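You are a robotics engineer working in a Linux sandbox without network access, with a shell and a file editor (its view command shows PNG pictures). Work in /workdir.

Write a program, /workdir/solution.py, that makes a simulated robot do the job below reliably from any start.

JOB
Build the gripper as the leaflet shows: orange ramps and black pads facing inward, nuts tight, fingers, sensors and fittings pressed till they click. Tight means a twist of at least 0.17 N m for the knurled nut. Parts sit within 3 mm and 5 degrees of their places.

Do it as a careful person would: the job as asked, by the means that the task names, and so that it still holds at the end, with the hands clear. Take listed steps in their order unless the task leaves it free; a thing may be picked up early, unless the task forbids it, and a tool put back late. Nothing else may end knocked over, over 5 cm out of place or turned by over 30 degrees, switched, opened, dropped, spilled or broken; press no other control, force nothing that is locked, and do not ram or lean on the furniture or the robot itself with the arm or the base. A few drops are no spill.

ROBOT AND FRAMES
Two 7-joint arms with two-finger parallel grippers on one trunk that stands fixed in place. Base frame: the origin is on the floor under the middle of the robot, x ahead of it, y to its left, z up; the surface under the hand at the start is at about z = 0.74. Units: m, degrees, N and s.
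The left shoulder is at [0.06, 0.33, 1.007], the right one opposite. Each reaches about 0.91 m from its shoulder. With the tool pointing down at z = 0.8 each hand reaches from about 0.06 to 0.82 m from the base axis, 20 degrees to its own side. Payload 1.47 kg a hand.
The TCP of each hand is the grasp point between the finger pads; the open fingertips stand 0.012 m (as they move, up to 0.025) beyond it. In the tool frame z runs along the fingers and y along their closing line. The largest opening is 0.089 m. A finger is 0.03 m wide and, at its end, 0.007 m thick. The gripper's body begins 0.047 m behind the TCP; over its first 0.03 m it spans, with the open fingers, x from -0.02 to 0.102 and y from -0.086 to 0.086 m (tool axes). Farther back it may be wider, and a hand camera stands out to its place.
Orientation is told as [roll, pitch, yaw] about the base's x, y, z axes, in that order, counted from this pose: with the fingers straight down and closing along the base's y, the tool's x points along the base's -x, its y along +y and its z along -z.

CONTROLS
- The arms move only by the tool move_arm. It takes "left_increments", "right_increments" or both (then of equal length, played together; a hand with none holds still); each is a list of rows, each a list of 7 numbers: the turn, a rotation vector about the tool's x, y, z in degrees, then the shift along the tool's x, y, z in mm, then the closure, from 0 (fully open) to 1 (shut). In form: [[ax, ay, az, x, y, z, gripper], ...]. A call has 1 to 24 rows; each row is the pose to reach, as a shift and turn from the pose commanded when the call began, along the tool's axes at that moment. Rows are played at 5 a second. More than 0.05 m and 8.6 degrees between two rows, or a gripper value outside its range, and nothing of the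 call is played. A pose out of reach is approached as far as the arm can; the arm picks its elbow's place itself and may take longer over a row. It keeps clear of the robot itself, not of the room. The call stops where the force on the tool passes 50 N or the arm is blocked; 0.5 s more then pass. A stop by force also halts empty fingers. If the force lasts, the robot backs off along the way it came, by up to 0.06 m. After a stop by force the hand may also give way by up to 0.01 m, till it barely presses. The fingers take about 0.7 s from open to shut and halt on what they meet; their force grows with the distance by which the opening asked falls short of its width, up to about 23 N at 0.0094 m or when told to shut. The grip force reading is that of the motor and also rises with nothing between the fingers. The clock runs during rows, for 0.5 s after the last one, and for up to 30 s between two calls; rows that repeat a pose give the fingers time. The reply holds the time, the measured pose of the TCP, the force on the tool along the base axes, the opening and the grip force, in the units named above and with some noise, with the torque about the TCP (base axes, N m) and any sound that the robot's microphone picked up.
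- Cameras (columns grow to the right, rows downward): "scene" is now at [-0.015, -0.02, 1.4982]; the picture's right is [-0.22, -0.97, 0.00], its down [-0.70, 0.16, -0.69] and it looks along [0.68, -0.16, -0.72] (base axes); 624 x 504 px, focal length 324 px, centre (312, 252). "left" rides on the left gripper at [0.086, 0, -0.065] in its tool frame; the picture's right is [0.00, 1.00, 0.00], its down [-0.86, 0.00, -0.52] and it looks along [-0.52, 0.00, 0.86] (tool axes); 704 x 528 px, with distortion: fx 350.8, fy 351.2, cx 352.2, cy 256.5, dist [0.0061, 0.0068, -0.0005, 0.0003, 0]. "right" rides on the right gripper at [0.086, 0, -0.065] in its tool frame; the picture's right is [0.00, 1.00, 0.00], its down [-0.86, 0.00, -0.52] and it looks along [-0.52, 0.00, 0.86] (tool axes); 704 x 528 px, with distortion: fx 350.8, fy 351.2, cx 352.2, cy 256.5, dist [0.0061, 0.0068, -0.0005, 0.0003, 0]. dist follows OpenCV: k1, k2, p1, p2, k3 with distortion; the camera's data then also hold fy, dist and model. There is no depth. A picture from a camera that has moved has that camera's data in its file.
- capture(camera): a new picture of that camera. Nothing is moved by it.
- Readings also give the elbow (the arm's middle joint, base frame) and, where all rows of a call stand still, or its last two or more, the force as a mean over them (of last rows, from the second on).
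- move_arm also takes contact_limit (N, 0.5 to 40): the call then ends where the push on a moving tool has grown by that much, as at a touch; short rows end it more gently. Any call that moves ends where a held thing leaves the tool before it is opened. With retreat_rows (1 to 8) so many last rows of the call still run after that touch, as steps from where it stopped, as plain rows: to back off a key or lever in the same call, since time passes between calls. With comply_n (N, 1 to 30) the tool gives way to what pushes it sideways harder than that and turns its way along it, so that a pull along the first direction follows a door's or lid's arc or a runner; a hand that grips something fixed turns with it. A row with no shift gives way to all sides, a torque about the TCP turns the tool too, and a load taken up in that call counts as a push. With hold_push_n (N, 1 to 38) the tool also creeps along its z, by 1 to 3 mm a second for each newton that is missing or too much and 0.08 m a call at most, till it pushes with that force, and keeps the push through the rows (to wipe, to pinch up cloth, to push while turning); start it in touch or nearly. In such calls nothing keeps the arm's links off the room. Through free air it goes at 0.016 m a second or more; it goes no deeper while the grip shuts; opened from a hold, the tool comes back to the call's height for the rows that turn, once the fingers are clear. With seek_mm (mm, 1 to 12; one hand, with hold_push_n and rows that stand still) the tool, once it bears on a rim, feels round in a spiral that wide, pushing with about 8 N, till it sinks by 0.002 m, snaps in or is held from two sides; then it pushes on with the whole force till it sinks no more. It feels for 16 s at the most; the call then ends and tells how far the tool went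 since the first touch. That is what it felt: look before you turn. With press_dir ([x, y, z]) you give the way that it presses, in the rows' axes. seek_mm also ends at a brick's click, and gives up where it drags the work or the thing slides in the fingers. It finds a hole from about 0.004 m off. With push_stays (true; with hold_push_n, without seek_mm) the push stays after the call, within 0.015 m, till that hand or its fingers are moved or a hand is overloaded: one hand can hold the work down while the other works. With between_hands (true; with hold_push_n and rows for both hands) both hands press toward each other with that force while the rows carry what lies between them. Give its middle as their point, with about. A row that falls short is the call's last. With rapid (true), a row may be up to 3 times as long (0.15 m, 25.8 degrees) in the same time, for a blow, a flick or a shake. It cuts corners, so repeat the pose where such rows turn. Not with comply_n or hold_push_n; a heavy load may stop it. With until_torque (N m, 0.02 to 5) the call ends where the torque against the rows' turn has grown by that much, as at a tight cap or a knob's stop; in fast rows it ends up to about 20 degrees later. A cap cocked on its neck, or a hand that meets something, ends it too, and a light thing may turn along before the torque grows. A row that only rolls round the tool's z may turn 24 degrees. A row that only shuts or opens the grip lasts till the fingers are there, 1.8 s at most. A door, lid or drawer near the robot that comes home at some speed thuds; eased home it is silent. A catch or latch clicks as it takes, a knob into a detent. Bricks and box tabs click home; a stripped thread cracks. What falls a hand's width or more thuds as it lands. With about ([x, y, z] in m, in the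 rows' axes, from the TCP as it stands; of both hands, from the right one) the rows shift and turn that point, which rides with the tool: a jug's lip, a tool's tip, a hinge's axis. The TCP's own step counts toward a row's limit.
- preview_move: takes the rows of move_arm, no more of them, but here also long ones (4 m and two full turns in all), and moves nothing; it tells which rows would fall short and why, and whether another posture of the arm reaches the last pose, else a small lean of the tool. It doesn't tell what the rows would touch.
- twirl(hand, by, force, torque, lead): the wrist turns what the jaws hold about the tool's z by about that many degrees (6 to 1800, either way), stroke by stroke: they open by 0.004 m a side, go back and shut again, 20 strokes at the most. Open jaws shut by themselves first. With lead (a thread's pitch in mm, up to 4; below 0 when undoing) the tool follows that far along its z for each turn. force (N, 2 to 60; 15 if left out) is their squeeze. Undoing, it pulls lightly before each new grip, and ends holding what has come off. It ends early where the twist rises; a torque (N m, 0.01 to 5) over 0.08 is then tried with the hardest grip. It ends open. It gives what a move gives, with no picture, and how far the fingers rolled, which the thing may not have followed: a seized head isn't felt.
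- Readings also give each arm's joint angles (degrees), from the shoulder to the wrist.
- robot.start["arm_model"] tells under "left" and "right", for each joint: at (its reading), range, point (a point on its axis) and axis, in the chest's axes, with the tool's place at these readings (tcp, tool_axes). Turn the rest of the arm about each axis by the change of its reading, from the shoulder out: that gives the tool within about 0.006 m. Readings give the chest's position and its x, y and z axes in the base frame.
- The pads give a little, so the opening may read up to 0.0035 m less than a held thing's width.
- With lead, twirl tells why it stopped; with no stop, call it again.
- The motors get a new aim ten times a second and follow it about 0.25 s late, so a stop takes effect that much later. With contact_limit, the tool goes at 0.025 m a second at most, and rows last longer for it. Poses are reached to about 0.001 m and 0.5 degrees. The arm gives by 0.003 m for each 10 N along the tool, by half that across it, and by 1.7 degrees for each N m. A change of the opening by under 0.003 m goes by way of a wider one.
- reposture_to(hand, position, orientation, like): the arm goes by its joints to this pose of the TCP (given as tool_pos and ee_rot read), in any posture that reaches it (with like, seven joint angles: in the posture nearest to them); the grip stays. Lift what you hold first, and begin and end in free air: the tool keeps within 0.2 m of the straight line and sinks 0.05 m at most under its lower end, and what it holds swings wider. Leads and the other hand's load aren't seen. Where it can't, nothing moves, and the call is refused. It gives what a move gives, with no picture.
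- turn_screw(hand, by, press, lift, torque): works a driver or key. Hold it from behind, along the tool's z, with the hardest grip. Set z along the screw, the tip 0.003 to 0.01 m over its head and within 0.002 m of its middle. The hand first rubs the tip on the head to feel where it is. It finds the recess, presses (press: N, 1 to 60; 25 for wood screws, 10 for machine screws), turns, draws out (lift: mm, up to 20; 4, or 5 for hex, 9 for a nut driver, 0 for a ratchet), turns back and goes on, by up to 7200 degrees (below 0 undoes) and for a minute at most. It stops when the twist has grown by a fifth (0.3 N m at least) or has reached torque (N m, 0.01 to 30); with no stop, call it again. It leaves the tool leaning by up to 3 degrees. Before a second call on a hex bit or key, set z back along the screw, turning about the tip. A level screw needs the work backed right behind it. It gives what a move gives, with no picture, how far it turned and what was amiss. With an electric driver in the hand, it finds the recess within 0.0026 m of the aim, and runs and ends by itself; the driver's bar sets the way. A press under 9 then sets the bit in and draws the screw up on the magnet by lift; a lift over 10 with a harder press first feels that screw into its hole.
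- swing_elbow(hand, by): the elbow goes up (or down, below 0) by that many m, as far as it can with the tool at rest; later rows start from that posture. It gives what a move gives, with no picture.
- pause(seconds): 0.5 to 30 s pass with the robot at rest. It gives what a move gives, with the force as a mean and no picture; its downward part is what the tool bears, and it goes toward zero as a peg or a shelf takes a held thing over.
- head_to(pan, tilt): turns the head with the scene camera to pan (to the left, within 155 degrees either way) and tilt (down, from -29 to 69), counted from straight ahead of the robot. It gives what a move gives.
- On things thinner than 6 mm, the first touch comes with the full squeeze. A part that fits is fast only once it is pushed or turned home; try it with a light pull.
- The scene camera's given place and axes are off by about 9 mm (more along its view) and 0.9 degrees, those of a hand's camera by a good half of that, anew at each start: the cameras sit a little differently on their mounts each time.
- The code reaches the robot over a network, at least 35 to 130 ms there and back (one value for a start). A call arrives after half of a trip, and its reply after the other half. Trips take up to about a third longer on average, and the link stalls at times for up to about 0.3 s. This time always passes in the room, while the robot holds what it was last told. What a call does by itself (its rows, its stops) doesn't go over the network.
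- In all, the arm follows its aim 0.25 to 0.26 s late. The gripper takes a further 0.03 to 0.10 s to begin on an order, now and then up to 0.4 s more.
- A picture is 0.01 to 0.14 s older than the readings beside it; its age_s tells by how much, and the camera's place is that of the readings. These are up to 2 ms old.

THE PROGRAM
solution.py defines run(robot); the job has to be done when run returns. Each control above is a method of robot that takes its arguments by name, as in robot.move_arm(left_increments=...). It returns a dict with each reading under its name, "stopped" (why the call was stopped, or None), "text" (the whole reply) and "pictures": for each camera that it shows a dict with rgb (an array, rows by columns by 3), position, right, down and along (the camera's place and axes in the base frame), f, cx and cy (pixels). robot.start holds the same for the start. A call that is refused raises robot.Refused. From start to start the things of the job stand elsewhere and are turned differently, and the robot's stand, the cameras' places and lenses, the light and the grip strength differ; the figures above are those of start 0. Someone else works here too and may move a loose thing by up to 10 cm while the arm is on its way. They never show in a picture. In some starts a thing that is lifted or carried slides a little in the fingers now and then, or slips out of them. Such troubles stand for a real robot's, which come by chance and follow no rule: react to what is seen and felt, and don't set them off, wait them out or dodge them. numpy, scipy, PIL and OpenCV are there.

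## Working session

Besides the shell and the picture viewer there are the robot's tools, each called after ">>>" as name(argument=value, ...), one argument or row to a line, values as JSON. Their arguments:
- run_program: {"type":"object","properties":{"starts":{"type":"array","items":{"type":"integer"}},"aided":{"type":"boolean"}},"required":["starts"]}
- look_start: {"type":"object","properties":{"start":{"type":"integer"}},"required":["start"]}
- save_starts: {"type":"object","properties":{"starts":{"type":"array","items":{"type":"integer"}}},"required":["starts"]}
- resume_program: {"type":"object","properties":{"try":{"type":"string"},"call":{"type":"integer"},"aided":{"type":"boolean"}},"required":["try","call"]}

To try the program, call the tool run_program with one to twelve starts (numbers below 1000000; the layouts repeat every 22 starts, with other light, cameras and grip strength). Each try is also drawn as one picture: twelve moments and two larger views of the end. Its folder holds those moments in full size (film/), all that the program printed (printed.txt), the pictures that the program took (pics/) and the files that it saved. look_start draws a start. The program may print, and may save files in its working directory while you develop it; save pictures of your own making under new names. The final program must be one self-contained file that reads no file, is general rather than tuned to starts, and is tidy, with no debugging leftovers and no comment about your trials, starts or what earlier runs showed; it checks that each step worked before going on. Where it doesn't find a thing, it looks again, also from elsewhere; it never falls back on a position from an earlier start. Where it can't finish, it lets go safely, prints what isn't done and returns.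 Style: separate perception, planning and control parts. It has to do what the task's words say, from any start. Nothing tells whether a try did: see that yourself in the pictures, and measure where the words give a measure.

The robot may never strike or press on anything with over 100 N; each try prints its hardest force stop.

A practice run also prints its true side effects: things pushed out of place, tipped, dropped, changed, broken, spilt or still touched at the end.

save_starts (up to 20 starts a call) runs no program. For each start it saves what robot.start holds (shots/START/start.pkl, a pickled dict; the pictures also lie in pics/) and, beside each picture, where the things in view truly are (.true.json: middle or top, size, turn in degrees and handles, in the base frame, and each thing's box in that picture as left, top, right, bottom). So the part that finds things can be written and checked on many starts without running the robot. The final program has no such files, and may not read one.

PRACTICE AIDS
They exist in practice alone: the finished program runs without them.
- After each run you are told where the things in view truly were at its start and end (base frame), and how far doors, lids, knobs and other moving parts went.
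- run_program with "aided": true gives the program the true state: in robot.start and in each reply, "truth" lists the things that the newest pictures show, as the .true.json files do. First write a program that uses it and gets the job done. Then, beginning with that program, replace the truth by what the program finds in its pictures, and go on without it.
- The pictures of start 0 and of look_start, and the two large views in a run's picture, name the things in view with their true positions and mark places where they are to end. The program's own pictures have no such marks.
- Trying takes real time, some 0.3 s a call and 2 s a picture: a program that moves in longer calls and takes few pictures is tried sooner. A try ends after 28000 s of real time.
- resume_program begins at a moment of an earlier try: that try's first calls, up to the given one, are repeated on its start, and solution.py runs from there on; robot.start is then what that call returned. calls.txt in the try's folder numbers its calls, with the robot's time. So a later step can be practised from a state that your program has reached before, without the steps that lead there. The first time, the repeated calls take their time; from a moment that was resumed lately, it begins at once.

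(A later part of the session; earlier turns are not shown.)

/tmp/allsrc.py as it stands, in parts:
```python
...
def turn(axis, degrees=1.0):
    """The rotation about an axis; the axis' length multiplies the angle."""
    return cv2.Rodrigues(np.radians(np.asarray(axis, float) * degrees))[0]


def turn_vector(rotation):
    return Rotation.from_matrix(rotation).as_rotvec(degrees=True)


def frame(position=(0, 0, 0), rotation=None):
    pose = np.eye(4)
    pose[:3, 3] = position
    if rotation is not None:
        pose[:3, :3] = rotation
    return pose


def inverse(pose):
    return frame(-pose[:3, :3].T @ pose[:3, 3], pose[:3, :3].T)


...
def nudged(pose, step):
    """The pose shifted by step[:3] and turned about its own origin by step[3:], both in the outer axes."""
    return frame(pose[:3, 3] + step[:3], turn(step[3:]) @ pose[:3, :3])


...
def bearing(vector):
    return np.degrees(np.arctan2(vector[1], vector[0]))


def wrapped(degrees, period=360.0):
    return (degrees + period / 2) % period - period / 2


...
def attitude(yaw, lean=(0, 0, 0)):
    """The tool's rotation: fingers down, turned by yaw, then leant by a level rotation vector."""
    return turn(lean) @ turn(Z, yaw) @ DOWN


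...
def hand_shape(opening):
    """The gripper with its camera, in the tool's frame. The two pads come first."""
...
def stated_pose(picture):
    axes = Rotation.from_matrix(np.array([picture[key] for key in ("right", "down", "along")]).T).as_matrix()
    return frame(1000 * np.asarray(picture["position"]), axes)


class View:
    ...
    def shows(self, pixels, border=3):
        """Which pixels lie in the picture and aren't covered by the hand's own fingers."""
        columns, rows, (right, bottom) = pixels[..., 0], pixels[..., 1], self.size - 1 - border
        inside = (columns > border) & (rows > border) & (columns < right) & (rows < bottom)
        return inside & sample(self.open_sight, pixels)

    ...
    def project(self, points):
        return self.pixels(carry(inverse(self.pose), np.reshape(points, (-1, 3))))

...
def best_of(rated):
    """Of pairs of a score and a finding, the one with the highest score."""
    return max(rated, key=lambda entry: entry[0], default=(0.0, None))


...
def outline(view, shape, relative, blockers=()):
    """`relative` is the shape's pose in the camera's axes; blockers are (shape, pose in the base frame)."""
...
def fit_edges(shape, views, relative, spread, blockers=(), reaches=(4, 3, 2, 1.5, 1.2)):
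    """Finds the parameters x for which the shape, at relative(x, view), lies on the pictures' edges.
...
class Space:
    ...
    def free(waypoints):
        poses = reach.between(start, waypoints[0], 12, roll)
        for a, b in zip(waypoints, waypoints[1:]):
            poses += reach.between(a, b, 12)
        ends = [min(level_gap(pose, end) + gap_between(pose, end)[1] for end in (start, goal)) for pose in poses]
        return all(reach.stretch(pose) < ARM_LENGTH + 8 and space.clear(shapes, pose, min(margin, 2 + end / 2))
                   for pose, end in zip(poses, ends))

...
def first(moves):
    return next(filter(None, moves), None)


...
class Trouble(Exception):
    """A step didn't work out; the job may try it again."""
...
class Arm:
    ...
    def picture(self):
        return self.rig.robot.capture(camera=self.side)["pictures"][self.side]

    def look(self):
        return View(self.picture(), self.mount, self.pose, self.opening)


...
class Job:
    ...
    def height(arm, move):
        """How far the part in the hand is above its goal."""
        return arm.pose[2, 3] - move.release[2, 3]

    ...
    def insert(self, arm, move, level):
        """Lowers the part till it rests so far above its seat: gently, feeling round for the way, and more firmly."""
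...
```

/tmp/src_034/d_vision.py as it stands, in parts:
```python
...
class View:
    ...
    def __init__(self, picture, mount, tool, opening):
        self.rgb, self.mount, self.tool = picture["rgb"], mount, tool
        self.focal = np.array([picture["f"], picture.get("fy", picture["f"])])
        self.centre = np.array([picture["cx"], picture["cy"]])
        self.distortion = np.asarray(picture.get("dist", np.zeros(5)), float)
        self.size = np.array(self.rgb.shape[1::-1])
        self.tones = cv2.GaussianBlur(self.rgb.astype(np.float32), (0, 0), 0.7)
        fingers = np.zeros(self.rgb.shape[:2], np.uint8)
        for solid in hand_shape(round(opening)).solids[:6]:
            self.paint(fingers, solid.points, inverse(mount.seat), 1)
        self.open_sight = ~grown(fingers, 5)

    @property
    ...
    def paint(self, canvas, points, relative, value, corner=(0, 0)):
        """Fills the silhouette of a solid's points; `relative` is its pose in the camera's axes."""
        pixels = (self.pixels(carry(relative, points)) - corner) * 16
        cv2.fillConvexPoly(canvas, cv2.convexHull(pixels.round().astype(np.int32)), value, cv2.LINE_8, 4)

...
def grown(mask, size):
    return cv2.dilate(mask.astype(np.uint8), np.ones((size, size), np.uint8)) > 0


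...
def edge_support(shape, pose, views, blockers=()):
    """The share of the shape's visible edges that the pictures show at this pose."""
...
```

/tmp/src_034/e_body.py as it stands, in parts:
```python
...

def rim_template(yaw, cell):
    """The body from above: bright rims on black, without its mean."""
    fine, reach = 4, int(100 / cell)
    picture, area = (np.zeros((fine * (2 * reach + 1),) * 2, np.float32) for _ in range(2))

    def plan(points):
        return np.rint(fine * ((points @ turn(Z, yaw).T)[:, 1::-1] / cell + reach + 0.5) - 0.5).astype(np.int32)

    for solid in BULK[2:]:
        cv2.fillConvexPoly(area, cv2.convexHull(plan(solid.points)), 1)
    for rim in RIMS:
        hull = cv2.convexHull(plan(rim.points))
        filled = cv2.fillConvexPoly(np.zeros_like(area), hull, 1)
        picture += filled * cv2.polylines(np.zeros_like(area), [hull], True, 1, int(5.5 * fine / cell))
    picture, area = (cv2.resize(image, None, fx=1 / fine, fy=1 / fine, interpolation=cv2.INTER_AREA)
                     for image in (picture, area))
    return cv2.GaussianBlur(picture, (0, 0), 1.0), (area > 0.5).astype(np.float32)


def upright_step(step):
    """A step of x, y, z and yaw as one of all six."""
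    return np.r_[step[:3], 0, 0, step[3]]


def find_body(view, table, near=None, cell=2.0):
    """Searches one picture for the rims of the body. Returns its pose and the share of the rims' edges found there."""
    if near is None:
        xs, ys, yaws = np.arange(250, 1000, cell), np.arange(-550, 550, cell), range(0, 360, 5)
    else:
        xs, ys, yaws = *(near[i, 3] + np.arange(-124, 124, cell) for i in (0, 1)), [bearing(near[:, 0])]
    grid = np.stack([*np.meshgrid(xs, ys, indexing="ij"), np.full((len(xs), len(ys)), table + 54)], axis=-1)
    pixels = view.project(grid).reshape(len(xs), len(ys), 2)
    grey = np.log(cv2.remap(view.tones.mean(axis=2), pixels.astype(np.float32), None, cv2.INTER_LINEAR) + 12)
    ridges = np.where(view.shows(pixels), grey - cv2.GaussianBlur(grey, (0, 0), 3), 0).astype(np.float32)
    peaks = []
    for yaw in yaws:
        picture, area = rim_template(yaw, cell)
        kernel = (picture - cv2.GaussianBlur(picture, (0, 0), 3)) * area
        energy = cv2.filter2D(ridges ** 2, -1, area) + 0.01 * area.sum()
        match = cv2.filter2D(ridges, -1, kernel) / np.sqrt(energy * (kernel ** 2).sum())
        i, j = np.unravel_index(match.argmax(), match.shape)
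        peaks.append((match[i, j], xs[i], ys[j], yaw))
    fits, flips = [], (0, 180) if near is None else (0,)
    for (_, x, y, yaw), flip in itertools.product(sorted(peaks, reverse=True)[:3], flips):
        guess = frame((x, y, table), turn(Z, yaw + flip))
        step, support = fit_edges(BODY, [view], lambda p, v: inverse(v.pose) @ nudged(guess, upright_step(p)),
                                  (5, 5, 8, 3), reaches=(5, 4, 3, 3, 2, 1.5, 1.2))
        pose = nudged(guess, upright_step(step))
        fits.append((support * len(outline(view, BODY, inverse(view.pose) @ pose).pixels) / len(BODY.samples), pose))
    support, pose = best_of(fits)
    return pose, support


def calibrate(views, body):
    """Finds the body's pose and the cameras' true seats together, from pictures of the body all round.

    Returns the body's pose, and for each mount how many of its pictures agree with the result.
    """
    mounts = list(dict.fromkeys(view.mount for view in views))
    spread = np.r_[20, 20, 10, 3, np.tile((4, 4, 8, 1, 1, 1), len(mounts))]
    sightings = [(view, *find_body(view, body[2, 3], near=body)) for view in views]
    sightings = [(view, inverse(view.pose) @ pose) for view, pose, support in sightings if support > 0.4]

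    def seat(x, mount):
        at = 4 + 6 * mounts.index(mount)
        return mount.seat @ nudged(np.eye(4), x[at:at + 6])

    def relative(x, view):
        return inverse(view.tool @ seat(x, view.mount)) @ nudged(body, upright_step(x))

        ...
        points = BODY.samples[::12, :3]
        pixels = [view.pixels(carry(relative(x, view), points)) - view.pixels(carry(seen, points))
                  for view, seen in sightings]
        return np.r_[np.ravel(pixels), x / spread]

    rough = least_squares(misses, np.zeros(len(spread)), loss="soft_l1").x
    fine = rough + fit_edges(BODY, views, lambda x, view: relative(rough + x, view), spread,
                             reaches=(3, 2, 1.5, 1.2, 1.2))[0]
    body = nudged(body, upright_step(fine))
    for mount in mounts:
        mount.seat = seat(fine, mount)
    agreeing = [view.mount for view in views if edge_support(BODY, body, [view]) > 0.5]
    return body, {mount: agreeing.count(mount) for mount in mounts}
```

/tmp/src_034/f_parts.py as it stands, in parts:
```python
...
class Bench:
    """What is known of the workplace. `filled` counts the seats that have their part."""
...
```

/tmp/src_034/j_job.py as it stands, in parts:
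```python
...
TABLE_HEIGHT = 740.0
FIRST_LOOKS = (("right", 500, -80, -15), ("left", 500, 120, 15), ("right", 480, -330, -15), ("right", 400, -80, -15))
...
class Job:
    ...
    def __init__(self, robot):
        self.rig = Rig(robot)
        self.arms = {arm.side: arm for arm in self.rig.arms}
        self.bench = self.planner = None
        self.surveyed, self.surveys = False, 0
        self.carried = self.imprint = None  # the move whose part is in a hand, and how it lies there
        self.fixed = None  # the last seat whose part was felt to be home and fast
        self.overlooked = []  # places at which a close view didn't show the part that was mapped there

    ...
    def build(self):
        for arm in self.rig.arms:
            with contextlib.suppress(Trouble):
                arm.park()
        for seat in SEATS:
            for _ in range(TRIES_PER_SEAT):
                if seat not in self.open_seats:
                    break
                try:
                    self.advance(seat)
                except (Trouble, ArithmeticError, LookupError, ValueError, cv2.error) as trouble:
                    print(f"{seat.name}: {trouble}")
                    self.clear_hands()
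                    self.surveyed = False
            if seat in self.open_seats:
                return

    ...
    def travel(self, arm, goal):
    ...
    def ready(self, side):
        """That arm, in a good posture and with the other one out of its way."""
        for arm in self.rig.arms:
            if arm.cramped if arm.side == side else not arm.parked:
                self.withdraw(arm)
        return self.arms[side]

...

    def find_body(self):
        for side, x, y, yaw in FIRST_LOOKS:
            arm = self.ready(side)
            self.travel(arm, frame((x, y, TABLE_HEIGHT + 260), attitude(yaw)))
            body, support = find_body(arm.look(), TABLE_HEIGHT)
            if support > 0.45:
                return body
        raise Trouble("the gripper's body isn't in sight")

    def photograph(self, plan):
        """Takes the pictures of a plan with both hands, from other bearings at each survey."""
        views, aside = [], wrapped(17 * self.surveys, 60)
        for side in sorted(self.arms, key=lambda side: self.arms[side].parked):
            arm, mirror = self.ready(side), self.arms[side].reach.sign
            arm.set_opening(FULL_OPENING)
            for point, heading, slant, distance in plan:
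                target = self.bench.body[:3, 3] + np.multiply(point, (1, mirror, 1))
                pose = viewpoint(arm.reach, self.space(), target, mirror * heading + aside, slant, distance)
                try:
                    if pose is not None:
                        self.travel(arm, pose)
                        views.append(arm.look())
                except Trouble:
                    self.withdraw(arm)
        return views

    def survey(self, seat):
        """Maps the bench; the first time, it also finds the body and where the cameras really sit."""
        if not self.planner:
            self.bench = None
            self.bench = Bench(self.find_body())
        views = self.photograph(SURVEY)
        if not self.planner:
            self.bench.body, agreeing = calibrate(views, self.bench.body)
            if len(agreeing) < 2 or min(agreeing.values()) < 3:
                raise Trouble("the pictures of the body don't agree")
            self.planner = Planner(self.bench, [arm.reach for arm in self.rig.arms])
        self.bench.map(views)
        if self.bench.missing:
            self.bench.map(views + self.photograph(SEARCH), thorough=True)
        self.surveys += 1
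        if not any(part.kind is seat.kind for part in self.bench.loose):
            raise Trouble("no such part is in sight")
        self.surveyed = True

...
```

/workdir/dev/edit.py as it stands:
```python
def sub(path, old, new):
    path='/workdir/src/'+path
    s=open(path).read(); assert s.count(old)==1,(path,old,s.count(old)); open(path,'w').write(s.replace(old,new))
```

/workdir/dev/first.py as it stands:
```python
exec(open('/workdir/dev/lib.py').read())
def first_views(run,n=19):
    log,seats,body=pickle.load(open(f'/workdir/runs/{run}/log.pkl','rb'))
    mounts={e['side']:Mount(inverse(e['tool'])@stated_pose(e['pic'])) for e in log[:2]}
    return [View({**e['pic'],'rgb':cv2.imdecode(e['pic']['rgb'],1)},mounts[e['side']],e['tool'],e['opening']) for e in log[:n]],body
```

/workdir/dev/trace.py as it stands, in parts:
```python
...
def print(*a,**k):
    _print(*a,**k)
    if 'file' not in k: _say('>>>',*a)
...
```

```bash
cd /workdir && sed -n 1,236p src/c_models.py; cat dev/edit.py
```

```text
# ======================================================================================================================
# Models of the kit and of the hand
# ======================================================================================================================

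STUD_Y, JAW_Y, FITTING_Y, SENSOR_Y, SOCKET_X = 76.0, 32.0, 19.0, 56.0, -40.0
DECK, LEDGE, BAR_LEVEL, BAR_TOP, STUD_TOP = 52.0, 44.0, 68.0, 74.0, 86.0
FULL_OPENING = 88.9


def body_shape():
    """The gripper body. Its origin is on the table under the piston; the sockets' ledge lies toward -x."""
    solids = [box((-64.5, 44.5), both(60), (0, 10.5)), drum(32, (10.5, 24), "black", x=-10),
              box(both(22), both(88), (24, DECK), "black"), box((-54, -22), both(72), (24, LEDGE), "black"),
              drum(13.8, (DECK, 57))]
    marks = [circle_mark(13.82, 57, brighter_outside=-1)]
    for side in (-1, 1):
        pocket, socket = side * JAW_Y + np.array(both(17.76)), side * SENSOR_Y + np.array(both(10.4))
        across = SOCKET_X + np.array(both(9.44))
        marks += rectangle_marks(both(13.46), pocket, 57, 2.5, -1) + rectangle_marks(across, socket, 51, 2.5, -1)
        marks.append(circle_mark(9.57, 51, SOCKET_X, side * FITTING_Y, brighter_outside=-1))
        solids += [box(both(13.46), pocket, (DECK, 57)), box(across, socket, (LEDGE, 51)),
                   drum(9.57, (LEDGE, 51), x=SOCKET_X, y=side * FITTING_Y), drum(3, (DECK, STUD_TOP), y=side * STUD_Y)]
    return Shape(solids, marks, outlined=[])


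def mouth_of(rim):
    """The dark inside of one of the body's rims, as a thin plate at its top."""
    size = rim.bounds[1] - rim.bounds[0]
    return Solid(rim.centre + (rim.points - rim.centre) * np.r_[1 - 8 / size[:2], 0.02] + size[2] / 2 * Z, "black")


def leaflet_shape(foot, y_low, y_high, floor):
    """The room that a leaflet on its stand may take: it rises from its foot and leans back."""
    side = ((foot, floor), (foot + 170, floor + 290), (foot + 250, floor + 290), (foot + 250, floor))
    return Shape([Solid([(x, y, z) for x, z in side for y in (y_low - 5, y_high + 5)])], outlined=[])


def piston_shape():
    return Shape([drum(11, (0, 14), "brass"), drum(5, (14, 22.8), "brass")])


def jaw_shape():
    """The ramp points along +x."""
    ramp = box((14, 19.6), both(6), (8, 16), "orange")
    tip = Solid(np.vstack([rectangle_points(both(6), both(6), 35), rectangle_points(both(4.35), both(4.35), 37)]))
    return Shape([box(both(14), both(10), (0, 16)), box(both(6), both(6), (16, 35)), tip, ramp])


def bush_shape():
    return Shape([drum(8, (0, 16), "yellow")], [circle_mark(3.33, z, brighter_outside=1) for z in (0, 16)])


def bar_shape():
    """Its length lies along y."""
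    marks = [circle_mark(6.2, 6)]
    for side in (-1, 1):
        marks.append(circle_mark(3.65, 6, y=side * STUD_Y))
        marks += rectangle_marks(both(7.7), side * JAW_Y + np.array(both(7.7)), 6)
    return Shape([box(both(18), both(88), (0, 6), "blue")], marks, spacing=4)


def nut_shape():
    return Shape([drum(7, (0, 5)), drum(12.5, (5, 16))], [circle_mark(3.25, 16)])


def fitting_shape(colour):
    solids = [drum(6, (0, 7.5)), drum(7.9, (7.5, 21.4), colour), drum(6.7, (21.4, 26), colour)]
    return Shape(solids, [circle_mark(2.85, 26, brighter_outside=1)], outlined=solids[1:])


def sensor_shape():
    """Its wider side lies along y."""
    return Shape([box(both(6), both(7), (0, 27.5), "green"), drum(2.9, (27.5, 28), "yellow")])


def finger_shape():
    """The pad looks along +x."""
    blade = Solid([(x, y, z) for x, z in ((-11, 21.5), (11, 21.5), (11, 52), (2.4, 52)) for y in both(9)], "white")
    return Shape([box(both(11), both(11), (0, 21.5), "white"), blade, box((11, 13), both(8), (32, 51), "black")])


@dataclass(frozen=True)
class Pinch:
    """Two opposite faces to hold a part by. `axis` is their bearing in the part's frame; None on a round part."""
    axis: float | None
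    width: float
    breadth: float
    low: float
    high: float
    tips: tuple = ()  # the heights of the fingertips at which the part can be fitted, the best first
    place: np.ndarray = field(default_factory=frame)  # the frame that these measures count in, if not the part's own


@dataclass(frozen=True, eq=False)
class Kind:
    name: str
    shape: Shape
    symmetry: int  # how many turns about its axis look alike; 0 for a round part
    pinches: tuple
    reversible: bool = False  # whether it is the same upside down

    def spun(self, way, toward=X):
        """The directions that are the same to the part as this one. On a round part they lie in line with `toward`."""
        if self.symmetry:
            return [turn(Z, spin) @ way for spin in range(0, 360, 360 // self.symmetry)]
        return [turn(Z, bearing(toward) - bearing(way) + spin) @ way for spin in (0, 180)]

    def colours(self):
        """Those of its surfaces; the top of a steel one looks white."""
        return sorted({solid.colour for solid in self.shape.solids} | {"white"})

    def faces(self):
        """The normals of the convex hull's faces, and their distances from the centre of mass."""
        planes = Solid(self.shape.points).planes
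        return planes[:, :3], -planes @ np.r_[self.shape.mass_centre, 1]

    def ups(self):
        """The directions of the part that point up when it rests on a table; its axis comes first."""
        normals, depths = self.faces
        slack = depths - depths[:, None] * (normals @ normals.T) + np.eye(len(normals))
        ups = []
        for up in sorted(-normals[slack.min(axis=1) > 0.02], key=lambda way: -way[2]):
            known = any(same @ up > 0.999 for other in ups for same in self.spun(other, up))
            if not known and not (self.reversible and up[2] < -0.1):
                ups.append(up)
        return ups

    def standing(self, rotation):
        """The pose with this rotation in which the part rests on a table, with its middle over the table's origin."""
        middle = rotation @ self.shape.middle
        return frame((-middle[0], -middle[1], -(self.shape.points @ rotation[2]).min()), rotation)

    def rests(self):
        return [self.standing(righted(up)) for up in self.ups]


def endwise(length, across, breadth=None):
    """The pinch between a part's foot and its top."""
    return Pinch(0, length, breadth or across, -across / 2, across / 2, place=frame(length / 2 * Z, turn(Y, 90)))


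PISTON = Kind("piston", piston_shape(), 0, (Pinch(None, 22, 0, 0, 14, (6.5,)), Pinch(None, 10, 0, 14, 22.5)))
JAW = Kind("jaw", jaw_shape(), 1, (Pinch(90, 20, 28, 0, 16, (6.5,)), Pinch(90, 12, 12, 16, 35, (17.5,)),
                                   Pinch(0, 12, 12, 16, 35, (17.5,))))
BUSH = Kind("bush", bush_shape(), 0, (Pinch(None, 16, 0, 0, 16, (3,)), endwise(16, 12)), reversible=True)
BAR = Kind("guide bar", bar_shape(), 2, (Pinch(0, 36, 176, 0, 6, (-8, -4, 1)), endwise(6, 36, 176)), reversible=True)
NUT = Kind("nut", nut_shape(), 0, (Pinch(None, 25, 0, 5, 16, (4,)), endwise(16, 12)))
BLUE_FITTING = Kind("blue fitting", fitting_shape("blue"), 0, (Pinch(None, 16, 0, 7.5, 21.4, (9,)), endwise(26, 10)))
RED_FITTING = Kind("red fitting", fitting_shape("red"), 0, BLUE_FITTING.pinches)
SENSOR = Kind("sensor", sensor_shape(), 2, (Pinch(90, 14, 12, 0, 27.5, (9,)), Pinch(0, 12, 14, 0, 27.5, (9,)),
                                            endwise(28, 12)))
FINGER = Kind("finger", finger_shape(), 1, (Pinch(90, 22, 22, 0, 21.5, (3,)), Pinch(0, 22, 22, 0, 21.5),
                                            Pinch(90, 18, 22, 21.5, 52)))
KINDS = (PISTON, JAW, BUSH, BAR, NUT, BLUE_FITTING, RED_FITTING, SENSOR, FINGER)
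BODY = body_shape()
BULK, RIMS = BODY.solids[:4], [solid for solid in BODY.solids[4:] if solid.bounds[1][2] < BAR_LEVEL]
MOUTHS = [mouth_of(rim) for rim in RIMS]


@dataclass(frozen=True, eq=False)
class Seat:
    """Where a part belongs, in the body's frame."""
    name: str
    kind: Kind
    pose: np.ndarray
    depth: float  # the part first meets its counterpart this far above the seat
    fixing: str = "lay"


def leaflet_steps():
    """The seats in the leaflet's order. Left is the body's +y side."""
    def pair(kind, x, y, z, depth, fixing="lay", facing=0):
        return [Seat(f"{name} {kind.name}", kind, frame((x, side * y, z), turn(Z, -facing * side)), depth, fixing)
                for name, side in (("left", 1), ("right", -1))]

    return (Seat("piston", PISTON, frame((0, 0, DECK)), 5),
            *pair(JAW, 0, JAW_Y, DECK, 7, facing=90),
            *pair(BUSH, 0, STUD_Y, DECK, STUD_TOP - DECK),
            Seat("guide bar", BAR, frame((0, 0, BAR_LEVEL)), 21),
            *pair(NUT, 0, STUD_Y, BAR_TOP, STUD_TOP - BAR_TOP, "screw"),
            Seat("blue fitting", BLUE_FITTING, frame((SOCKET_X, FITTING_Y, LEDGE)), 7, "click"),
            Seat("red fitting", RED_FITTING, frame((SOCKET_X, -FITTING_Y, LEDGE)), 7, "click"),
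            *pair(SENSOR, SOCKET_X, SENSOR_Y, LEDGE, 7, "click"),
            *pair(FINGER, 0, JAW_Y, BAR_TOP + 1.2, 14, "click", facing=90))


SEATS = leaflet_steps()


def flipped(kind, pose):
    return pose @ frame(kind.shape.middle, turn(X, 180)) @ frame(-kind.shape.middle)


def settled(kind, pose, floor):
    """The pose in which a part comes to rest when let go on the table: it falls onto the face under its weight."""
    normals, depths = kind.faces
    under = normals[(normals @ pose[2, :3] / depths).argmin()]
    sides = (1, -1) if kind.reversible else (1,)
    ups = [side * same for up in kind.ups for same in kind.spun(up, pose[2, :3]) for side in sides]
    up = min(ups, key=lambda way: way @ (under - 0.1 * pose[2, :3]))
    if kind.reversible and up[2] < -0.1:
        return settled(kind, flipped(kind, pose), floor)
    place = carry(pose, kind.shape.middle)
    return shifted(kind.standing(righted(pose[:3, :3] @ up) @ pose[:3, :3]), (*place[:2], floor))


def link_angle(opening):
    """The fingers swing on links 55 mm long; this is how far these lean outward."""
    return np.degrees(np.arcsin((opening / 2 - 9) / 55))


def fingertip(opening):
    """How far the fingertips stand beyond the TCP."""
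    return 55 * np.cos(np.radians(link_angle(opening))) - 30.04


@functools.lru_cache(maxsize=None)
def hand_shape(opening):
    """The gripper with its camera, in the tool's frame. The two pads come first."""
    tip, half = fingertip(opening), opening / 2
    pad = [(x, y, z) for y in (half, half + 7) for x, z in
           ((-15, tip - 38), (15, tip - 38), (-15, tip - 2), (15, tip - 2), (-13, tip), (13, tip))]
    back = box(both(10), (half + 6, half + 13), (tip - 45, tip - 8)).points
    knuckle = np.array([(0, -2, 61), (0, 25, 48), (0, 30, 40), (0, 15, 5)]) @ turn(X, link_angle(opening))
    profile = [(half + 1, tip - 38), (half + 16, tip - 38), (10, -50), (10, -68), *(knuckle[:, 1:] + (35, -85))]
    links = [(x, y, z) for x in both(12.5) for y, z in profile]
    solids = [Solid(np.array(points) * (1, side, 1), "black") for points in (pad, back, links) for side in (-1, 1)]
    palm = Solid(np.vstack([rectangle_points(both(25), both(54), -47), rectangle_points(both(38), both(54), -120)]))
    camera, plug = box((25, 110), both(22), (-100, -52)), box((-57, -25), both(16), (-125, -76))
    return Shape(solids + [palm, camera, plug, drum(50, (-290, -120))], outlined=[])
def sub(path, old, new):
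    path='/workdir/src/'+path
    s=open(path).read(); assert s.count(old)==1,(path,old,s.count(old)); open(path,'w').write(s.replace(old,new))
```

```bash
cd /workdir && cat src/b_geometry.py
```

```text
# ======================================================================================================================
# Geometry
# ======================================================================================================================

X, Y, Z = np.eye(3)


def unit(v):
    v = np.asarray(v, float)
    return v / np.maximum(np.linalg.norm(v, axis=-1, keepdims=True), 1e-12)


def turn(axis, degrees=1.0):
    """The rotation about an axis; the axis' length multiplies the angle."""
    return cv2.Rodrigues(np.radians(np.asarray(axis, float) * degrees))[0]


def turn_vector(rotation):
    return Rotation.from_matrix(rotation).as_rotvec(degrees=True)


def frame(position=(0, 0, 0), rotation=None):
    pose = np.eye(4)
    pose[:3, 3] = position
    if rotation is not None:
        pose[:3, :3] = rotation
    return pose


def inverse(pose):
    return frame(-pose[:3, :3].T @ pose[:3, 3], pose[:3, :3].T)


def carry(pose, points):
    return np.asarray(points, float) @ pose[:3, :3].T + pose[:3, 3]


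def shifted(pose, by):
    return frame(pose[:3, 3] + by, pose[:3, :3])


def nudged(pose, step):
    """The pose shifted by step[:3] and turned about its own origin by step[3:], both in the outer axes."""
    return frame(pose[:3, 3] + step[:3], turn(step[3:]) @ pose[:3, :3])


def gap_between(a, b):
    """Distance and angle between two poses."""
    return np.linalg.norm(a[:3, 3] - b[:3, 3]), np.linalg.norm(turn_vector(a[:3, :3] @ b[:3, :3].T))


def blend(a, b, share):
    rotation = turn(turn_vector(b[:3, :3] @ a[:3, :3].T), share) @ a[:3, :3]
    return frame(a[:3, 3] + share * (b[:3, 3] - a[:3, 3]), rotation)


def angle_between(a, b):
    return np.degrees(np.arccos(np.clip(unit(a) @ unit(b), -1, 1)))


def bearing(vector):
    return np.degrees(np.arctan2(vector[1], vector[0]))


def wrapped(degrees, period=360.0):
    return (degrees + period / 2) % period - period / 2


DOWN = np.diag([-1.0, 1.0, -1.0])


def attitude(yaw, lean=(0, 0, 0)):
    """The tool's rotation: fingers down, turned by yaw, then leant by a level rotation vector."""
    return turn(lean) @ turn(Z, yaw) @ DOWN


def lean_of(axis):
    """The level rotation vector that takes the vertical to this axis."""
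    return unit(np.cross(Z, axis)) * angle_between(Z, axis)


def righted(way):
    """The least rotation after which this direction points up."""
    return turn(lean_of(way), -1) if way[2] > -0.9999 else turn(X, 180)


def yaw_and_lean(rotation):
    lean = lean_of(-rotation[:, 2])
    return bearing(-(turn(lean, -1) @ rotation)[:, 0]), lean


def level_gap(a, b):
    """The distance between two poses, seen from above."""
    return np.linalg.norm(a[:2, 3] - b[:2, 3])


def within(points, low, high, margin):
    """The points that lie in a box or so near it."""
    return points[((points > low - margin) & (points < high + margin)).all(axis=1)]


def circle_points(radius, z, x=0.0, y=0.0, count=20):
    angles = np.arange(count) * 2 * np.pi / count
    return np.c_[x + radius * np.cos(angles), y + radius * np.sin(angles), np.full(count, float(z))]


def rectangle_points(xs, ys, z):
    return np.array([(xs[0], ys[0], z), (xs[1], ys[0], z), (xs[1], ys[1], z), (xs[0], ys[1], z)], float)


class Solid:
    """A convex piece of a thing. A round one keeps (x, y, radius, low, high) in `roundness`."""

    def __init__(self, points, colour="steel", roundness=None):
        self.points, self.colour, self.roundness = np.asarray(points, float), colour, roundness
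        self.centre, self.bounds = self.points.mean(axis=0), (self.points.min(axis=0), self.points.max(axis=0))
        hull = ConvexHull(self.points)
        planes, self.volume = hull.equations, hull.volume
        repeated = np.tril(planes[:, :3] @ planes[:, :3].T > 0.99999, -1).any(axis=1)
        self.planes = planes[~repeated]

    def sharp_edges(self):
        """The edges between faces, as pairs of points."""
        on = np.abs(self.points @ self.planes[:, :3].T + self.planes[:, 3]) < 0.01
        shared = np.triu(on.astype(int) @ on.T.astype(int), 1)
        return [(self.points[i], self.points[j]) for i, j in np.argwhere(shared >= 2)]

    def wires(self, spacing=2.5):
        """Points along the edges."""
        lines = [np.linspace(a, b, 2 + int(np.linalg.norm(a - b) / spacing))[1:-1] for a, b in self.sharp_edges()]
        return np.vstack([self.points] + lines)

    def distance(self, points):
        """A lower bound of the distance of points from the solid; below zero inside."""
        return (points @ self.planes[:, :3].T + self.planes[:, 3]).max(axis=-1)

    def entry(self, starts, ways, shrink=0.0):
        """Where the rays start + t * way, t from 0 to 1, enter the solid; infinite where they miss it."""
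        depth = -(starts @ self.planes[:, :3].T + self.planes[:, 3] + shrink)
        rate = ways @ self.planes[:, :3].T
        rate[np.abs(rate) < 1e-9] = 1e-9
        t = depth / rate
        enter, leave = np.where(rate < 0, t, 0).max(axis=1), np.where(rate > 0, t, 1).min(axis=1)
        return np.where(np.maximum(enter, 0) < np.minimum(leave, 1), enter, np.inf)


def box(xs, ys, zs, colour="steel"):
    return Solid(list(itertools.product(xs, ys, zs)), colour)


def drum(radius, zs, colour="steel", x=0.0, y=0.0):
    return Solid(np.vstack([circle_points(radius, z, x, y) for z in zs]), colour, (x, y, radius, *zs))


def both(value):
    return -value, value


def line_mark(a, b, spacing, bright=(0, 0, 0)):
    """Samples of a straight edge: rows of point, tangent and the way to its brighter side (zero if unknown)."""
    count = max(1, int(round(np.linalg.norm(b - a) / spacing)))
    share = 0.08 + 0.84 * (np.arange(count)[:, None] + 0.5) / count
    return np.c_[a + share * (b - a), np.tile(unit(b - a), (count, 1)), np.tile(bright, (count, 1))]


def circle_mark(radius, z, x=0.0, y=0.0, spacing=2.0, brighter_outside=0):
    points = circle_points(radius, z, x, y, max(12, int(2 * np.pi * radius / spacing)))
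    outward = unit(points - (x, y, z))
    return np.c_[points, np.cross(Z, outward), brighter_outside * outward]


def rectangle_marks(xs, ys, z, spacing=2.0, brighter_outside=0):
    corners = rectangle_points(sorted(xs), sorted(ys), z)
    sides = zip(corners, np.roll(corners, -1, axis=0))
    return [line_mark(a, b, spacing, brighter_outside * np.cross(unit(b - a), Z)) for a, b in sides]


class Shape:
    """A rigid thing: convex solids, and the edges by which it is known in a picture."""

    def __init__(self, solids, marks=(), outlined=None, spacing=2.0):
        self.solids, self.spacing = list(solids), spacing
        outlined = self.solids if outlined is None else outlined
        self.drums = [solid.roundness for solid in outlined if solid.roundness]
        self.marks = list(marks)
        for solid in outlined:
            if solid.roundness:
                x, y, radius, *heights = solid.roundness
                self.marks += [circle_mark(radius, z, x, y, spacing) for z in heights]
            else:
                self.marks += [line_mark(a, b, spacing) for a, b in solid.sharp_edges() if np.linalg.norm(a - b) > 3.5]
        self.samples = np.vstack(self.marks) if self.marks else np.zeros((0, 9))
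        self.points = np.vstack([solid.points for solid in self.solids])
        self.wires = np.vstack([solid.wires() for solid in self.solids])
        self.middle = (self.points.min(axis=0) + self.points.max(axis=0)) / 2
        self.mass_centre = np.average([solid.centre for solid in self.solids], axis=0,
                                      weights=[solid.volume for solid in self.solids])
        self.radius = np.linalg.norm(self.points - self.middle, axis=1).max()

    def edges(self, eye):
        """The edge samples that an eye at this point sees, with the flanks of round pieces."""
        samples = [self.samples]
        for x, y, radius, low, high in self.drums:
            distance = np.hypot(eye[0] - x, eye[1] - y)
            if distance > 1.5 * radius:
                for angle in np.arctan2(eye[1] - y, eye[0] - x) + np.array(both(np.arccos(radius / distance))):
                    foot = np.array([x + radius * np.cos(angle), y + radius * np.sin(angle), low])
                    samples.append(line_mark(foot, foot + (high - low) * Z, self.spacing))
        samples = np.vstack(samples)
        return samples[~self.hides(samples[:, :3], eye, 0.15)]

    def hides(self, points, eye, shrink=0.0):
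        ways = eye - points
        hidden = np.zeros(len(points), bool)
        nearest = np.clip(((self.middle - points) * ways).sum(axis=1) / (ways * ways).sum(axis=1), 0, 1)
        near = np.linalg.norm(points + nearest[:, None] * ways - self.middle, axis=1) < self.radius - min(shrink, 0)
        if near.any():
            for solid in self.solids:
                hidden[near] |= np.isfinite(solid.entry(points[near], ways[near], shrink))
        return hidden

    def distance(self, points):
        return np.min([solid.distance(points) for solid in self.solids], axis=0)

    def far_to_near(self, eye):
        """The solids in the order for painting: each one sits on a face of the solid that it touches."""
        order = [self.solids[0]]
        for solid in self.solids[1:]:
            host = min(order, key=lambda other: other.distance(solid.centre))
            face = host.planes[(host.planes @ np.r_[solid.centre, 1]).argmax()]
            order.insert(len(order) if face @ np.r_[eye, 1] > 0 else 0, solid)
        return order
```

```bash
cd /workdir && cat > /tmp/seats.py <<'E'
exec(open('/workdir/dev/first.py').read())
rows=[]
for f in sorted(glob.glob('/workdir/runs/03[14]_*/log.pkl')+glob.glob('/workdir/runs/029_*/log.pkl')):
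    log,seats,body=pickle.load(open(f,'rb'))
    out=[]
    for e,s in zip(log[:2],seats):
        st=inverse(e['tool'])@stated_pose(e['pic']);d=inverse(st)@s
        out.append(np.r_[d[:3,3],turn_vector(d[:3,:3])])
    print(f.split('/')[3],np.round(out[0],1),np.round(out[1],1),None if body is None else np.round(body[:3,3]),None if body is None else round(bearing(body[:,0])))
    rows+=out
rows=np.array(rows);print(rows.std(0),np.abs(rows).max(0))
E
python /tmp/seats.py
```

```text
029_start1 [-4.6  0.4  2.   0.4  0.1 -0.2] [ 0.7  0.6 12.3  0.1  0.4 -0.2] [680.  10. 740.] 0
029_start10 [-3.   6.1 -6.4 -0.3 -0.3  0.5] [-5.3 -4.2 -2.9  0.3  0.2 -0.3] [630. -90. 740.] 0
029_start11 [  6.   -0.4 -14.8  -0.    0.2  -0.2] [-4.   4.4  3.1 -0.2  0.2  0.1] [630.  10. 740.] 0
029_start2 [ 2.9 -0.7  6.1 -0.3 -0.5 -0. ] [ 0.6  3.9 -0.   0.1  0.2  0.1] [630. -90. 740.] 0
029_start3 [-0.2 -4.5  0.4  0.4  0.1 -0.5] [ 0.3  3.7  3.   0.2 -0.   0.6] [630.  10. 740.] 0
029_start6 [-1.1  1.4  3.6  0.3  0.3  0.2] [ -4.8  -1.  -16.5  -0.5  -0.3   0.5] [630.  10. 739.] 0
029_start8 [-0.   1.9 -7.4 -0.3 -0.   0.3] [ 1.6 -1.1 10.1 -0.1  0.2 -0.2] [630. -90. 740.] 0
029_start9 [ 3.7 -2.6  8.   0.  -0.3  0.3] [-0.1 -3.4 -2.9 -0.1  0.2  0.1] [630. -40. 740.] 0
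031_start11 [  5.6  -0.4 -14.7  -0.    0.3  -0.2] [-3.8  4.5  3.3 -0.2  0.2  0.1] [630.  10. 740.] 0
031_start12 [  0.5   1.5 -10.1   0.5   0.2   0.2] [ 0.3  6.4  7.3  0.3  0.1 -0.3] [630.  60. 740.] 0
031_start13 [-4.4  4.3 -3.7 -0.3 -0.  -0. ] [ 5.7 -3.1  2.6 -0.  -0.4 -0. ] [630. -40. 740.] 0
031_start14 [-1.6  2.4  0.6  0.1  0.5  0. ] [-2.5  2.2 -0.4 -0.1  0.3  0.1] [680.  10. 740.] 0
031_start15 [-1.1 -0.4 -4.8 -0.3 -0.3 -0.5] [ 1.8  5.8  1.2 -0.1 -0.3 -0.1] [630. -90. 739.] 0
031_start16 [-4.8  4.7 -5.  -0.4  0.8 -0.1] [-0.3 -2.   6.   0.3  0.4  0. ] [630. -90. 740.] 0
031_start17 [-1.   4.7 -4.3  0.1  0.4  0. ] [-3.8  0.7 11.  -0.  -0.4  0.3] [680.  10. 740.] 0
031_start18 [ 0.8 -1.7 11.   0.1  0.6  0.5] [ 1.6 -0.4 -4.3 -0.4  0.4 -0.3] [630.  10. 740.] 0
031_start19 [-0.4  1.1  7.8 -0.4  0.3  0.1] [ 4.1  4.1  4.1 -0.2 -0.3  0.2] [630. -40. 740.] 0
031_start20 [ 4.8  3.3 -5.6  0.1  0.3 -0.7] [ 0.8 -1.6 -1.2 -0.1 -0.5  0.2] [630.  10. 740.] 0
034_start220 [ 8.4  1.9  1.5 -0.5 -0.1 -0.2] [-0.8 -3.5 12.4 -0.6 -0.1 -0.1] [630. -90. 740.] 0
034_start221 [-59.2 -61.7   4.1 -28.6  19.7  13.8] [-127.3   -8.8  -71.1   -7.2   29.2    0.2] None None
034_start222 [ 4.  -2.2  4.2  0.1  0.4 -0.4] [ 2.  -1.8 -7.2 -0.5 -0.5  0.4] [630. -90. 740.] 0
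034_start223 [-3.5  4.1  3.6  0.1 -0.1  0.6] [ 3.8  3.4  1.9 -0.  -0.3 -0.1] [630.  10. 740.] 0
034_start224 [-2.  -0.4  7.1 -0.3 -0.4  0.4] [-2.  -1.1 -5.7  0.2  0.5 -0.6] [630. -40. 740.] 0
034_start225 [-3.1 -0.5  3.8 -0.5  0.  -0.1] [ 2.9  0.2  0.4 -0.5  0.   0.1] [630. -40. 740.] 0
034_start226 [ 6.2  2.5 -1.8  0.   0.1  0.6] [-1.  -3.1 -0.3 -0.3 -0.2 -0.1] [630.  10. 740.] 0
034_start227 [-4.3  1.8  6.2 -0.5  0.5  0.3] [ 3.8  0.1  0.1  0.3  0.2 -0.1] [ 630. -140.  740.] 0
034_start228 [-3.1  2.5 -6.7 -0.7  0.2 -0.5] [ 3.1 -5.5 -5.8 -0.2 -0.  -0.3] [630. -90. 740.] 0
034_start229 [ 1.  -1.9  5.8 -0.6  0.7 -0.1] [ 3.2  5.2  4.1 -0.3  0.  -0. ] [630. -40. 740.] 0
034_start230 [-7.2  5.5  3.9  0.6 -0.1 -0.2] [-4.5 -2.7  1.  -0.1  0.1 -0.6] [630. -90. 740.] 0
034_start241 [-1.3 -2.3 -6.5 -0.4 -0.1  0.6] [ 3.5 -3.4 -7.  -0.1 -0.2 -0.1] [630. -40. 740.] 0
[18.19  8.59 11.18  3.75  4.47  1.79] [127.33  61.69  71.05  28.58  29.18  13.8 ]
```

```bash
cd /workdir && cat > /tmp/ed.py <<'E'
import sys;sys.path.insert(0,'/workdir/dev')
from edit import sub
sub('e_body.py','''def rim_template(yaw, cell):
    """The body from above: bright rims on black, without its mean."""
''','''@functools.lru_cache(maxsize=None)
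def rim_template(yaw, cell):
    """The body from above: its bright rims on black without their mean, and the area that it covers."""
''')
sub('e_body.py','''    return cv2.GaussianBlur(picture, (0, 0), 1.0), (area > 0.5).astype(np.float32)
''','''    picture, area = cv2.GaussianBlur(picture, (0, 0), 1.0), (area > 0.5).astype(np.float32)
    return (picture - cv2.GaussianBlur(picture, (0, 0), 3)) * area, area
''')
s=open('/workdir/src/e_body.py').read()
a=s.index('def find_body');b=s.index('def calibrate')
s=s[:a]+'''def rim_matches(view, xs, ys, yaws, table, cell):
    """For each yaw: how well the rims match at best, and the body's pose there, if the table is at this height."""
    grid = np.stack([*np.meshgrid(xs, ys, indexing="ij"), np.full((len(xs), len(ys)), table + 54)], axis=-1)
    pixels = view.project(grid).reshape(len(xs), len(ys), 2)
    grey = np.log(cv2.remap(view.tones.mean(axis=2), pixels.astype(np.float32), None, cv2.INTER_LINEAR) + 12)
    ridges = np.where(view.shows(pixels), grey - cv2.GaussianBlur(grey, (0, 0), 3), 0).astype(np.float32)
    for yaw in yaws:
        kernel, area = rim_template(yaw, cell)
        energy = cv2.filter2D(ridges ** 2, -1, area) + 0.01 * area.sum()
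        match = cv2.filter2D(ridges, -1, kernel) / np.sqrt(energy * (kernel ** 2).sum())
        i, j = np.unravel_index(match.argmax(), match.shape)
        yield match[i, j], frame((xs[i], ys[j], table), turn(Z, yaw))


def find_body(view, table, near=None, cell=2.0):
    """Searches one picture for the rims of the body. Returns its pose and the share of the rims' edges found there.

    The camera may sit nearer or farther than stated, so the table is tried at several heights.
    """
    if near is None:
        xs, ys, yaws = np.arange(250, 1000, cell), np.arange(-550, 550, cell), range(0, 360, 5)
    else:
        xs, ys, yaws = *(near[i, 3] + np.arange(-140, 140, cell) for i in (0, 1)), [round(bearing(near[:, 0]))]
    matches = [match for rise in (-26, -13, 0, 13, 26) for match in rim_matches(view, xs, ys, yaws, table + rise, cell)]
    matches.sort(key=lambda match: -match[0])
    fits, flips = [], (0, 180) if near is None else (0,)
    for (_, matched), flip in itertools.product(matches[:2 * len(flips)], flips):
        guess = matched @ frame(rotation=turn(Z, flip))
        step, support = fit_edges(BODY, [view], lambda p, v: inverse(v.pose) @ nudged(guess, upright_step(p)),
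                                  (5, 5, 8, 3), reaches=(5, 4, 3, 3, 2, 1.5, 1.2))
        pose = nudged(guess, upright_step(step))
        fits.append((support * len(outline(view, BODY, inverse(view.pose) @ pose).pixels) / len(BODY.samples), pose))
    support, pose = best_of(fits)
    return pose, support


'''+s[b:]
open('/workdir/src/e_body.py','w').write(s)
E
python /tmp/ed.py && cat > /tmp/t1.py <<'E'
exec(open('/workdir/dev/first.py').read())
import time
views,body=first_views('034_start221',19)
t=time.time();B,s=find_body(views[2],740);print(B[:3,3],bearing(B[:,0]),s,time.time()-t)
for v in views[3:]:
    p,s=find_body(v,740,near=B);print(p[:3,3],round(bearing(p[:,0]),1),round(s,2))
E
python /tmp/t1.py
```

```text
[671.61  20.58 760.84] -0.6006350049501338 0.8903101300925351 7.070988178253174
[678.79  19.46 756.31] -1.2 0.38
[667.12  21.44 755.07] -0.4 0.98
[679.5  -92.09 758.88] -3.9 0.13
[689.29  12.36 760.91] -0.3 1.0
[690.36   1.94 757.07] -0.5 0.98
[693.06  -0.48 755.69] -0.3 0.46
[671.81   1.6  759.21] -0.5 0.94
[670.77  -3.52 757.45] -0.4 0.91
[674.63   8.38 744.4 ] -0.0 0.38
[676.25   7.95 742.95] -0.2 0.98
[678.46 118.34 745.34] -0.3 0.14
[680.76   8.78 745.46] -0.1 1.0
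[681.56   9.98 743.39] -0.3 0.95
[683.14   9.63 744.22] -0.3 0.46
[679.36  10.13 744.66] -0.5 1.0
[678.02  12.21 741.87] -0.4 0.87
```

```bash
cd /workdir && cat > /tmp/ed.py <<'E'
import sys;sys.path.insert(0,'/workdir/dev')
from edit import sub
sub('d_vision.py','''        self.rgb, self.mount, self.tool = picture["rgb"], mount, tool
''','''        self.rgb, self.mount, self.tool, self.opening = picture["rgb"], mount, tool, opening
''')
sub('d_vision.py','''        fingers = np.zeros(self.rgb.shape[:2], np.uint8)
        for solid in hand_shape(round(opening)).solids[:6]:
            self.paint(fingers, solid.points, inverse(mount.seat), 1)
        self.open_sight = ~grown(fingers, 5)
''','''        self.open_sight = self.past_fingers()

    def past_fingers(self):
        """The pixels that the hand's own fingers leave free."""
        fingers = np.zeros(self.rgb.shape[:2], np.uint8)
        for solid in hand_shape(round(self.opening)).solids[:6]:
            self.paint(fingers, solid.points, inverse(self.mount.seat), 1)
        return ~grown(fingers, 5)
''')
sub('e_body.py','''    Returns the body's pose, and for each mount how many of its pictures agree with the result.
''','''    Returns the body's pose and corrects the mounts; or None, unless several pictures of each hand agree with that.
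''')
sub('e_body.py','np.r_[20, 20, 10, 3, np.tile((4, 4, 8, 1, 1, 1), len(mounts))]','np.r_[20, 20, 20, 3, np.tile((8, 8, 15, 1, 1, 1), len(mounts))]')
sub('e_body.py','''    body = nudged(body, upright_step(fine))
    for mount in mounts:
        mount.seat = seat(fine, mount)
    agreeing = [view.mount for view in views if edge_support(BODY, body, [view]) > 0.5]
    return body, {mount: agreeing.count(mount) for mount in mounts}
''','''    agreeing = [view.mount for view in views if edge_support(BODY, view.pose @ relative(fine, view), [view]) > 0.65]
    if len(mounts) < 2 or min(agreeing.count(mount) for mount in mounts) < 3:
        return None
    for mount in mounts:
        mount.seat = seat(fine, mount)
    for view in views:
        view.open_sight = view.past_fingers()
    return nudged(body, upright_step(fine))
''')
sub('j_job.py','''    def find_body(self):
        for side, x, y, yaw in FIRST_LOOKS:
            arm = self.ready(side)
            self.travel(arm, frame((x, y, TABLE_HEIGHT + 260), attitude(yaw)))
            body, support = find_body(arm.look(), TABLE_HEIGHT)
            if support > 0.45:
                return body
        raise Trouble("the gripper's body isn't in sight")
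''','''    def find_body(self):
        """Looks down from one place after another till the body is seen clearly, or else takes the best sight."""
        sights = []
        for side, x, y, yaw in FIRST_LOOKS:
            arm = self.ready(side)
            self.travel(arm, frame((x, y, TABLE_HEIGHT + 260), attitude(yaw + self.aside / 2)))
            sights.append(find_body(arm.look(), TABLE_HEIGHT))
            if sights[-1][0] > 0.75:
                break
        support, body = best_of(sights)
        if support < 0.45:
            raise Trouble("the gripper's body isn't in sight")
        return body
''')
sub('j_job.py','''        """Takes the pictures of a plan with both hands, from other bearings at each survey."""
        views, aside = [], wrapped(17 * self.surveys, 60)
''','''        """Takes the pictures of a plan with both hands."""
        views = []
''')
sub('j_job.py','mirror * heading + aside, slant','mirror * heading + self.aside, slant')
sub('j_job.py','''        if not self.planner:
            self.bench = None
''','''        self.aside = next(self.asides)
        if not self.planner:
            self.bench = None
''')
sub('j_job.py','''            self.bench.body, agreeing = calibrate(views, self.bench.body)
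            if len(agreeing) < 2 or min(agreeing.values()) < 3:
                raise Trouble("the pictures of the body don't agree")
''','''            body = calibrate(views, self.bench.body)
            if body is None:
                raise Trouble("the pictures of the body don't agree")
            self.bench = Bench(body)
''')
sub('j_job.py','''        self.surveys += 1
''','')
sub('j_job.py','''        self.surveyed, self.surveys = False, 0
''','''        self.surveyed = False
        self.aside, self.asides = 0, (wrapped(17 * n, 60) for n in itertools.count())  # each survey has other bearings
''')
sub('e_body.py','Returns its pose and the share of the rims\' edges found there.','Returns the share of their edges that was found, and its pose.')
sub('e_body.py','''    support, pose = best_of(fits)
    return pose, support
''','''    return best_of(fits)
''')
sub('e_body.py','for view, pose, support in sightings if','for view, support, pose in sightings if')
E
python /tmp/ed.py; grep -n "find_body\|surveys\|calibrate(" src/*.py dev/*.py | grep -v "^dev/old"; grep -n "class Bench" -A45 src/f_parts.py | head -120
```

```text
src/e_body.py:48:def find_body(view, table, near=None, cell=2.0):
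src/e_body.py:69:def calibrate(views, body):
src/e_body.py:76:    sightings = [(view, *find_body(view, body[2, 3], near=body)) for view in views]
src/j_job.py:142:    def find_body(self):
src/j_job.py:148:            sights.append(find_body(arm.look(), TABLE_HEIGHT))
src/j_job.py:178:            self.bench = Bench(self.find_body())
src/j_job.py:181:            body = calibrate(views, self.bench.body)
dev/lib.py:49:    B,ok=calibrate(views,find_body(views[0],740)[0]);return views,B
dev/s1.py:16:    body,sup=find_body(snap(right,'first'),table)
dev/s1.py:34:    body,ok=calibrate(views,body)
443:class Bench:
444-    """What is known of the workplace. `filled` counts the seats that have their part."""
445-    body: np.ndarray
446-    ground: Ground = None
447-    clutter: np.ndarray = field(default_factory=lambda: np.zeros((0, 3)))
448-    loose: list = field(default_factory=list)
449-    filled: int = 0
450-
451-    @property
452-    def assembly(self):
453-        return [(BODY, self.body)] + [(seat.kind.shape, self.body @ seat.pose) for seat in SEATS[:self.filled]]
454-
455-    def things(self, without=None):
456-        return self.assembly + [part.thing for part in self.loose if part is not without]
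457-
458-    def fill(self):
459-        """Counts the next seat as filled if a part is known to sit in its place. Returns whether one is."""
460-        seat = SEATS[self.filled]
461-        for part in self.loose:
462-            distance, angle = gap_between(part.pose, self.body @ seat.pose)
463-            if part.kind is seat.kind and distance < 1.9 and angle < 4.5:
464-                self.loose.remove(part)
465-                self.filled += 1
466-                return True
467-        return False
468-
469-    @property
470-    def missing(self):
471-        """A kind for each part that is still needed and whose place isn't known."""
472-        kinds = [seat.kind for seat in SEATS[self.filled:]]
473-        for part in self.loose:
474-            kinds.remove(part.kind)
475-        return kinds
476-
477-    def map(self, views, thorough=False):
478-        """Finds the table, the loose parts and the clutter anew. A part may already stand in the next seat."""
479-        for mount in {view.mount for view in views}:
480-            own = [view for view in views if view.mount is mount]
481-            mount.table_tint, mount.table_brightness = table_colour(own, self.body)
482-        seat, evidence = SEATS[self.filled], Evidence(views, self.assembly)
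483-        pose = pose_in_seat(nearest_views(views, carry(self.body @ seat.pose, seat.kind.shape.middle)), seat, self)
484-        self.loose = [] if pose is None else [Part(seat.kind, pose)]
485-        for part in self.loose:
486-            evidence.explain(*part.thing)
487-        self.ground = Ground(evidence, self.body)
488-        evidence.confine(self.ground)
```

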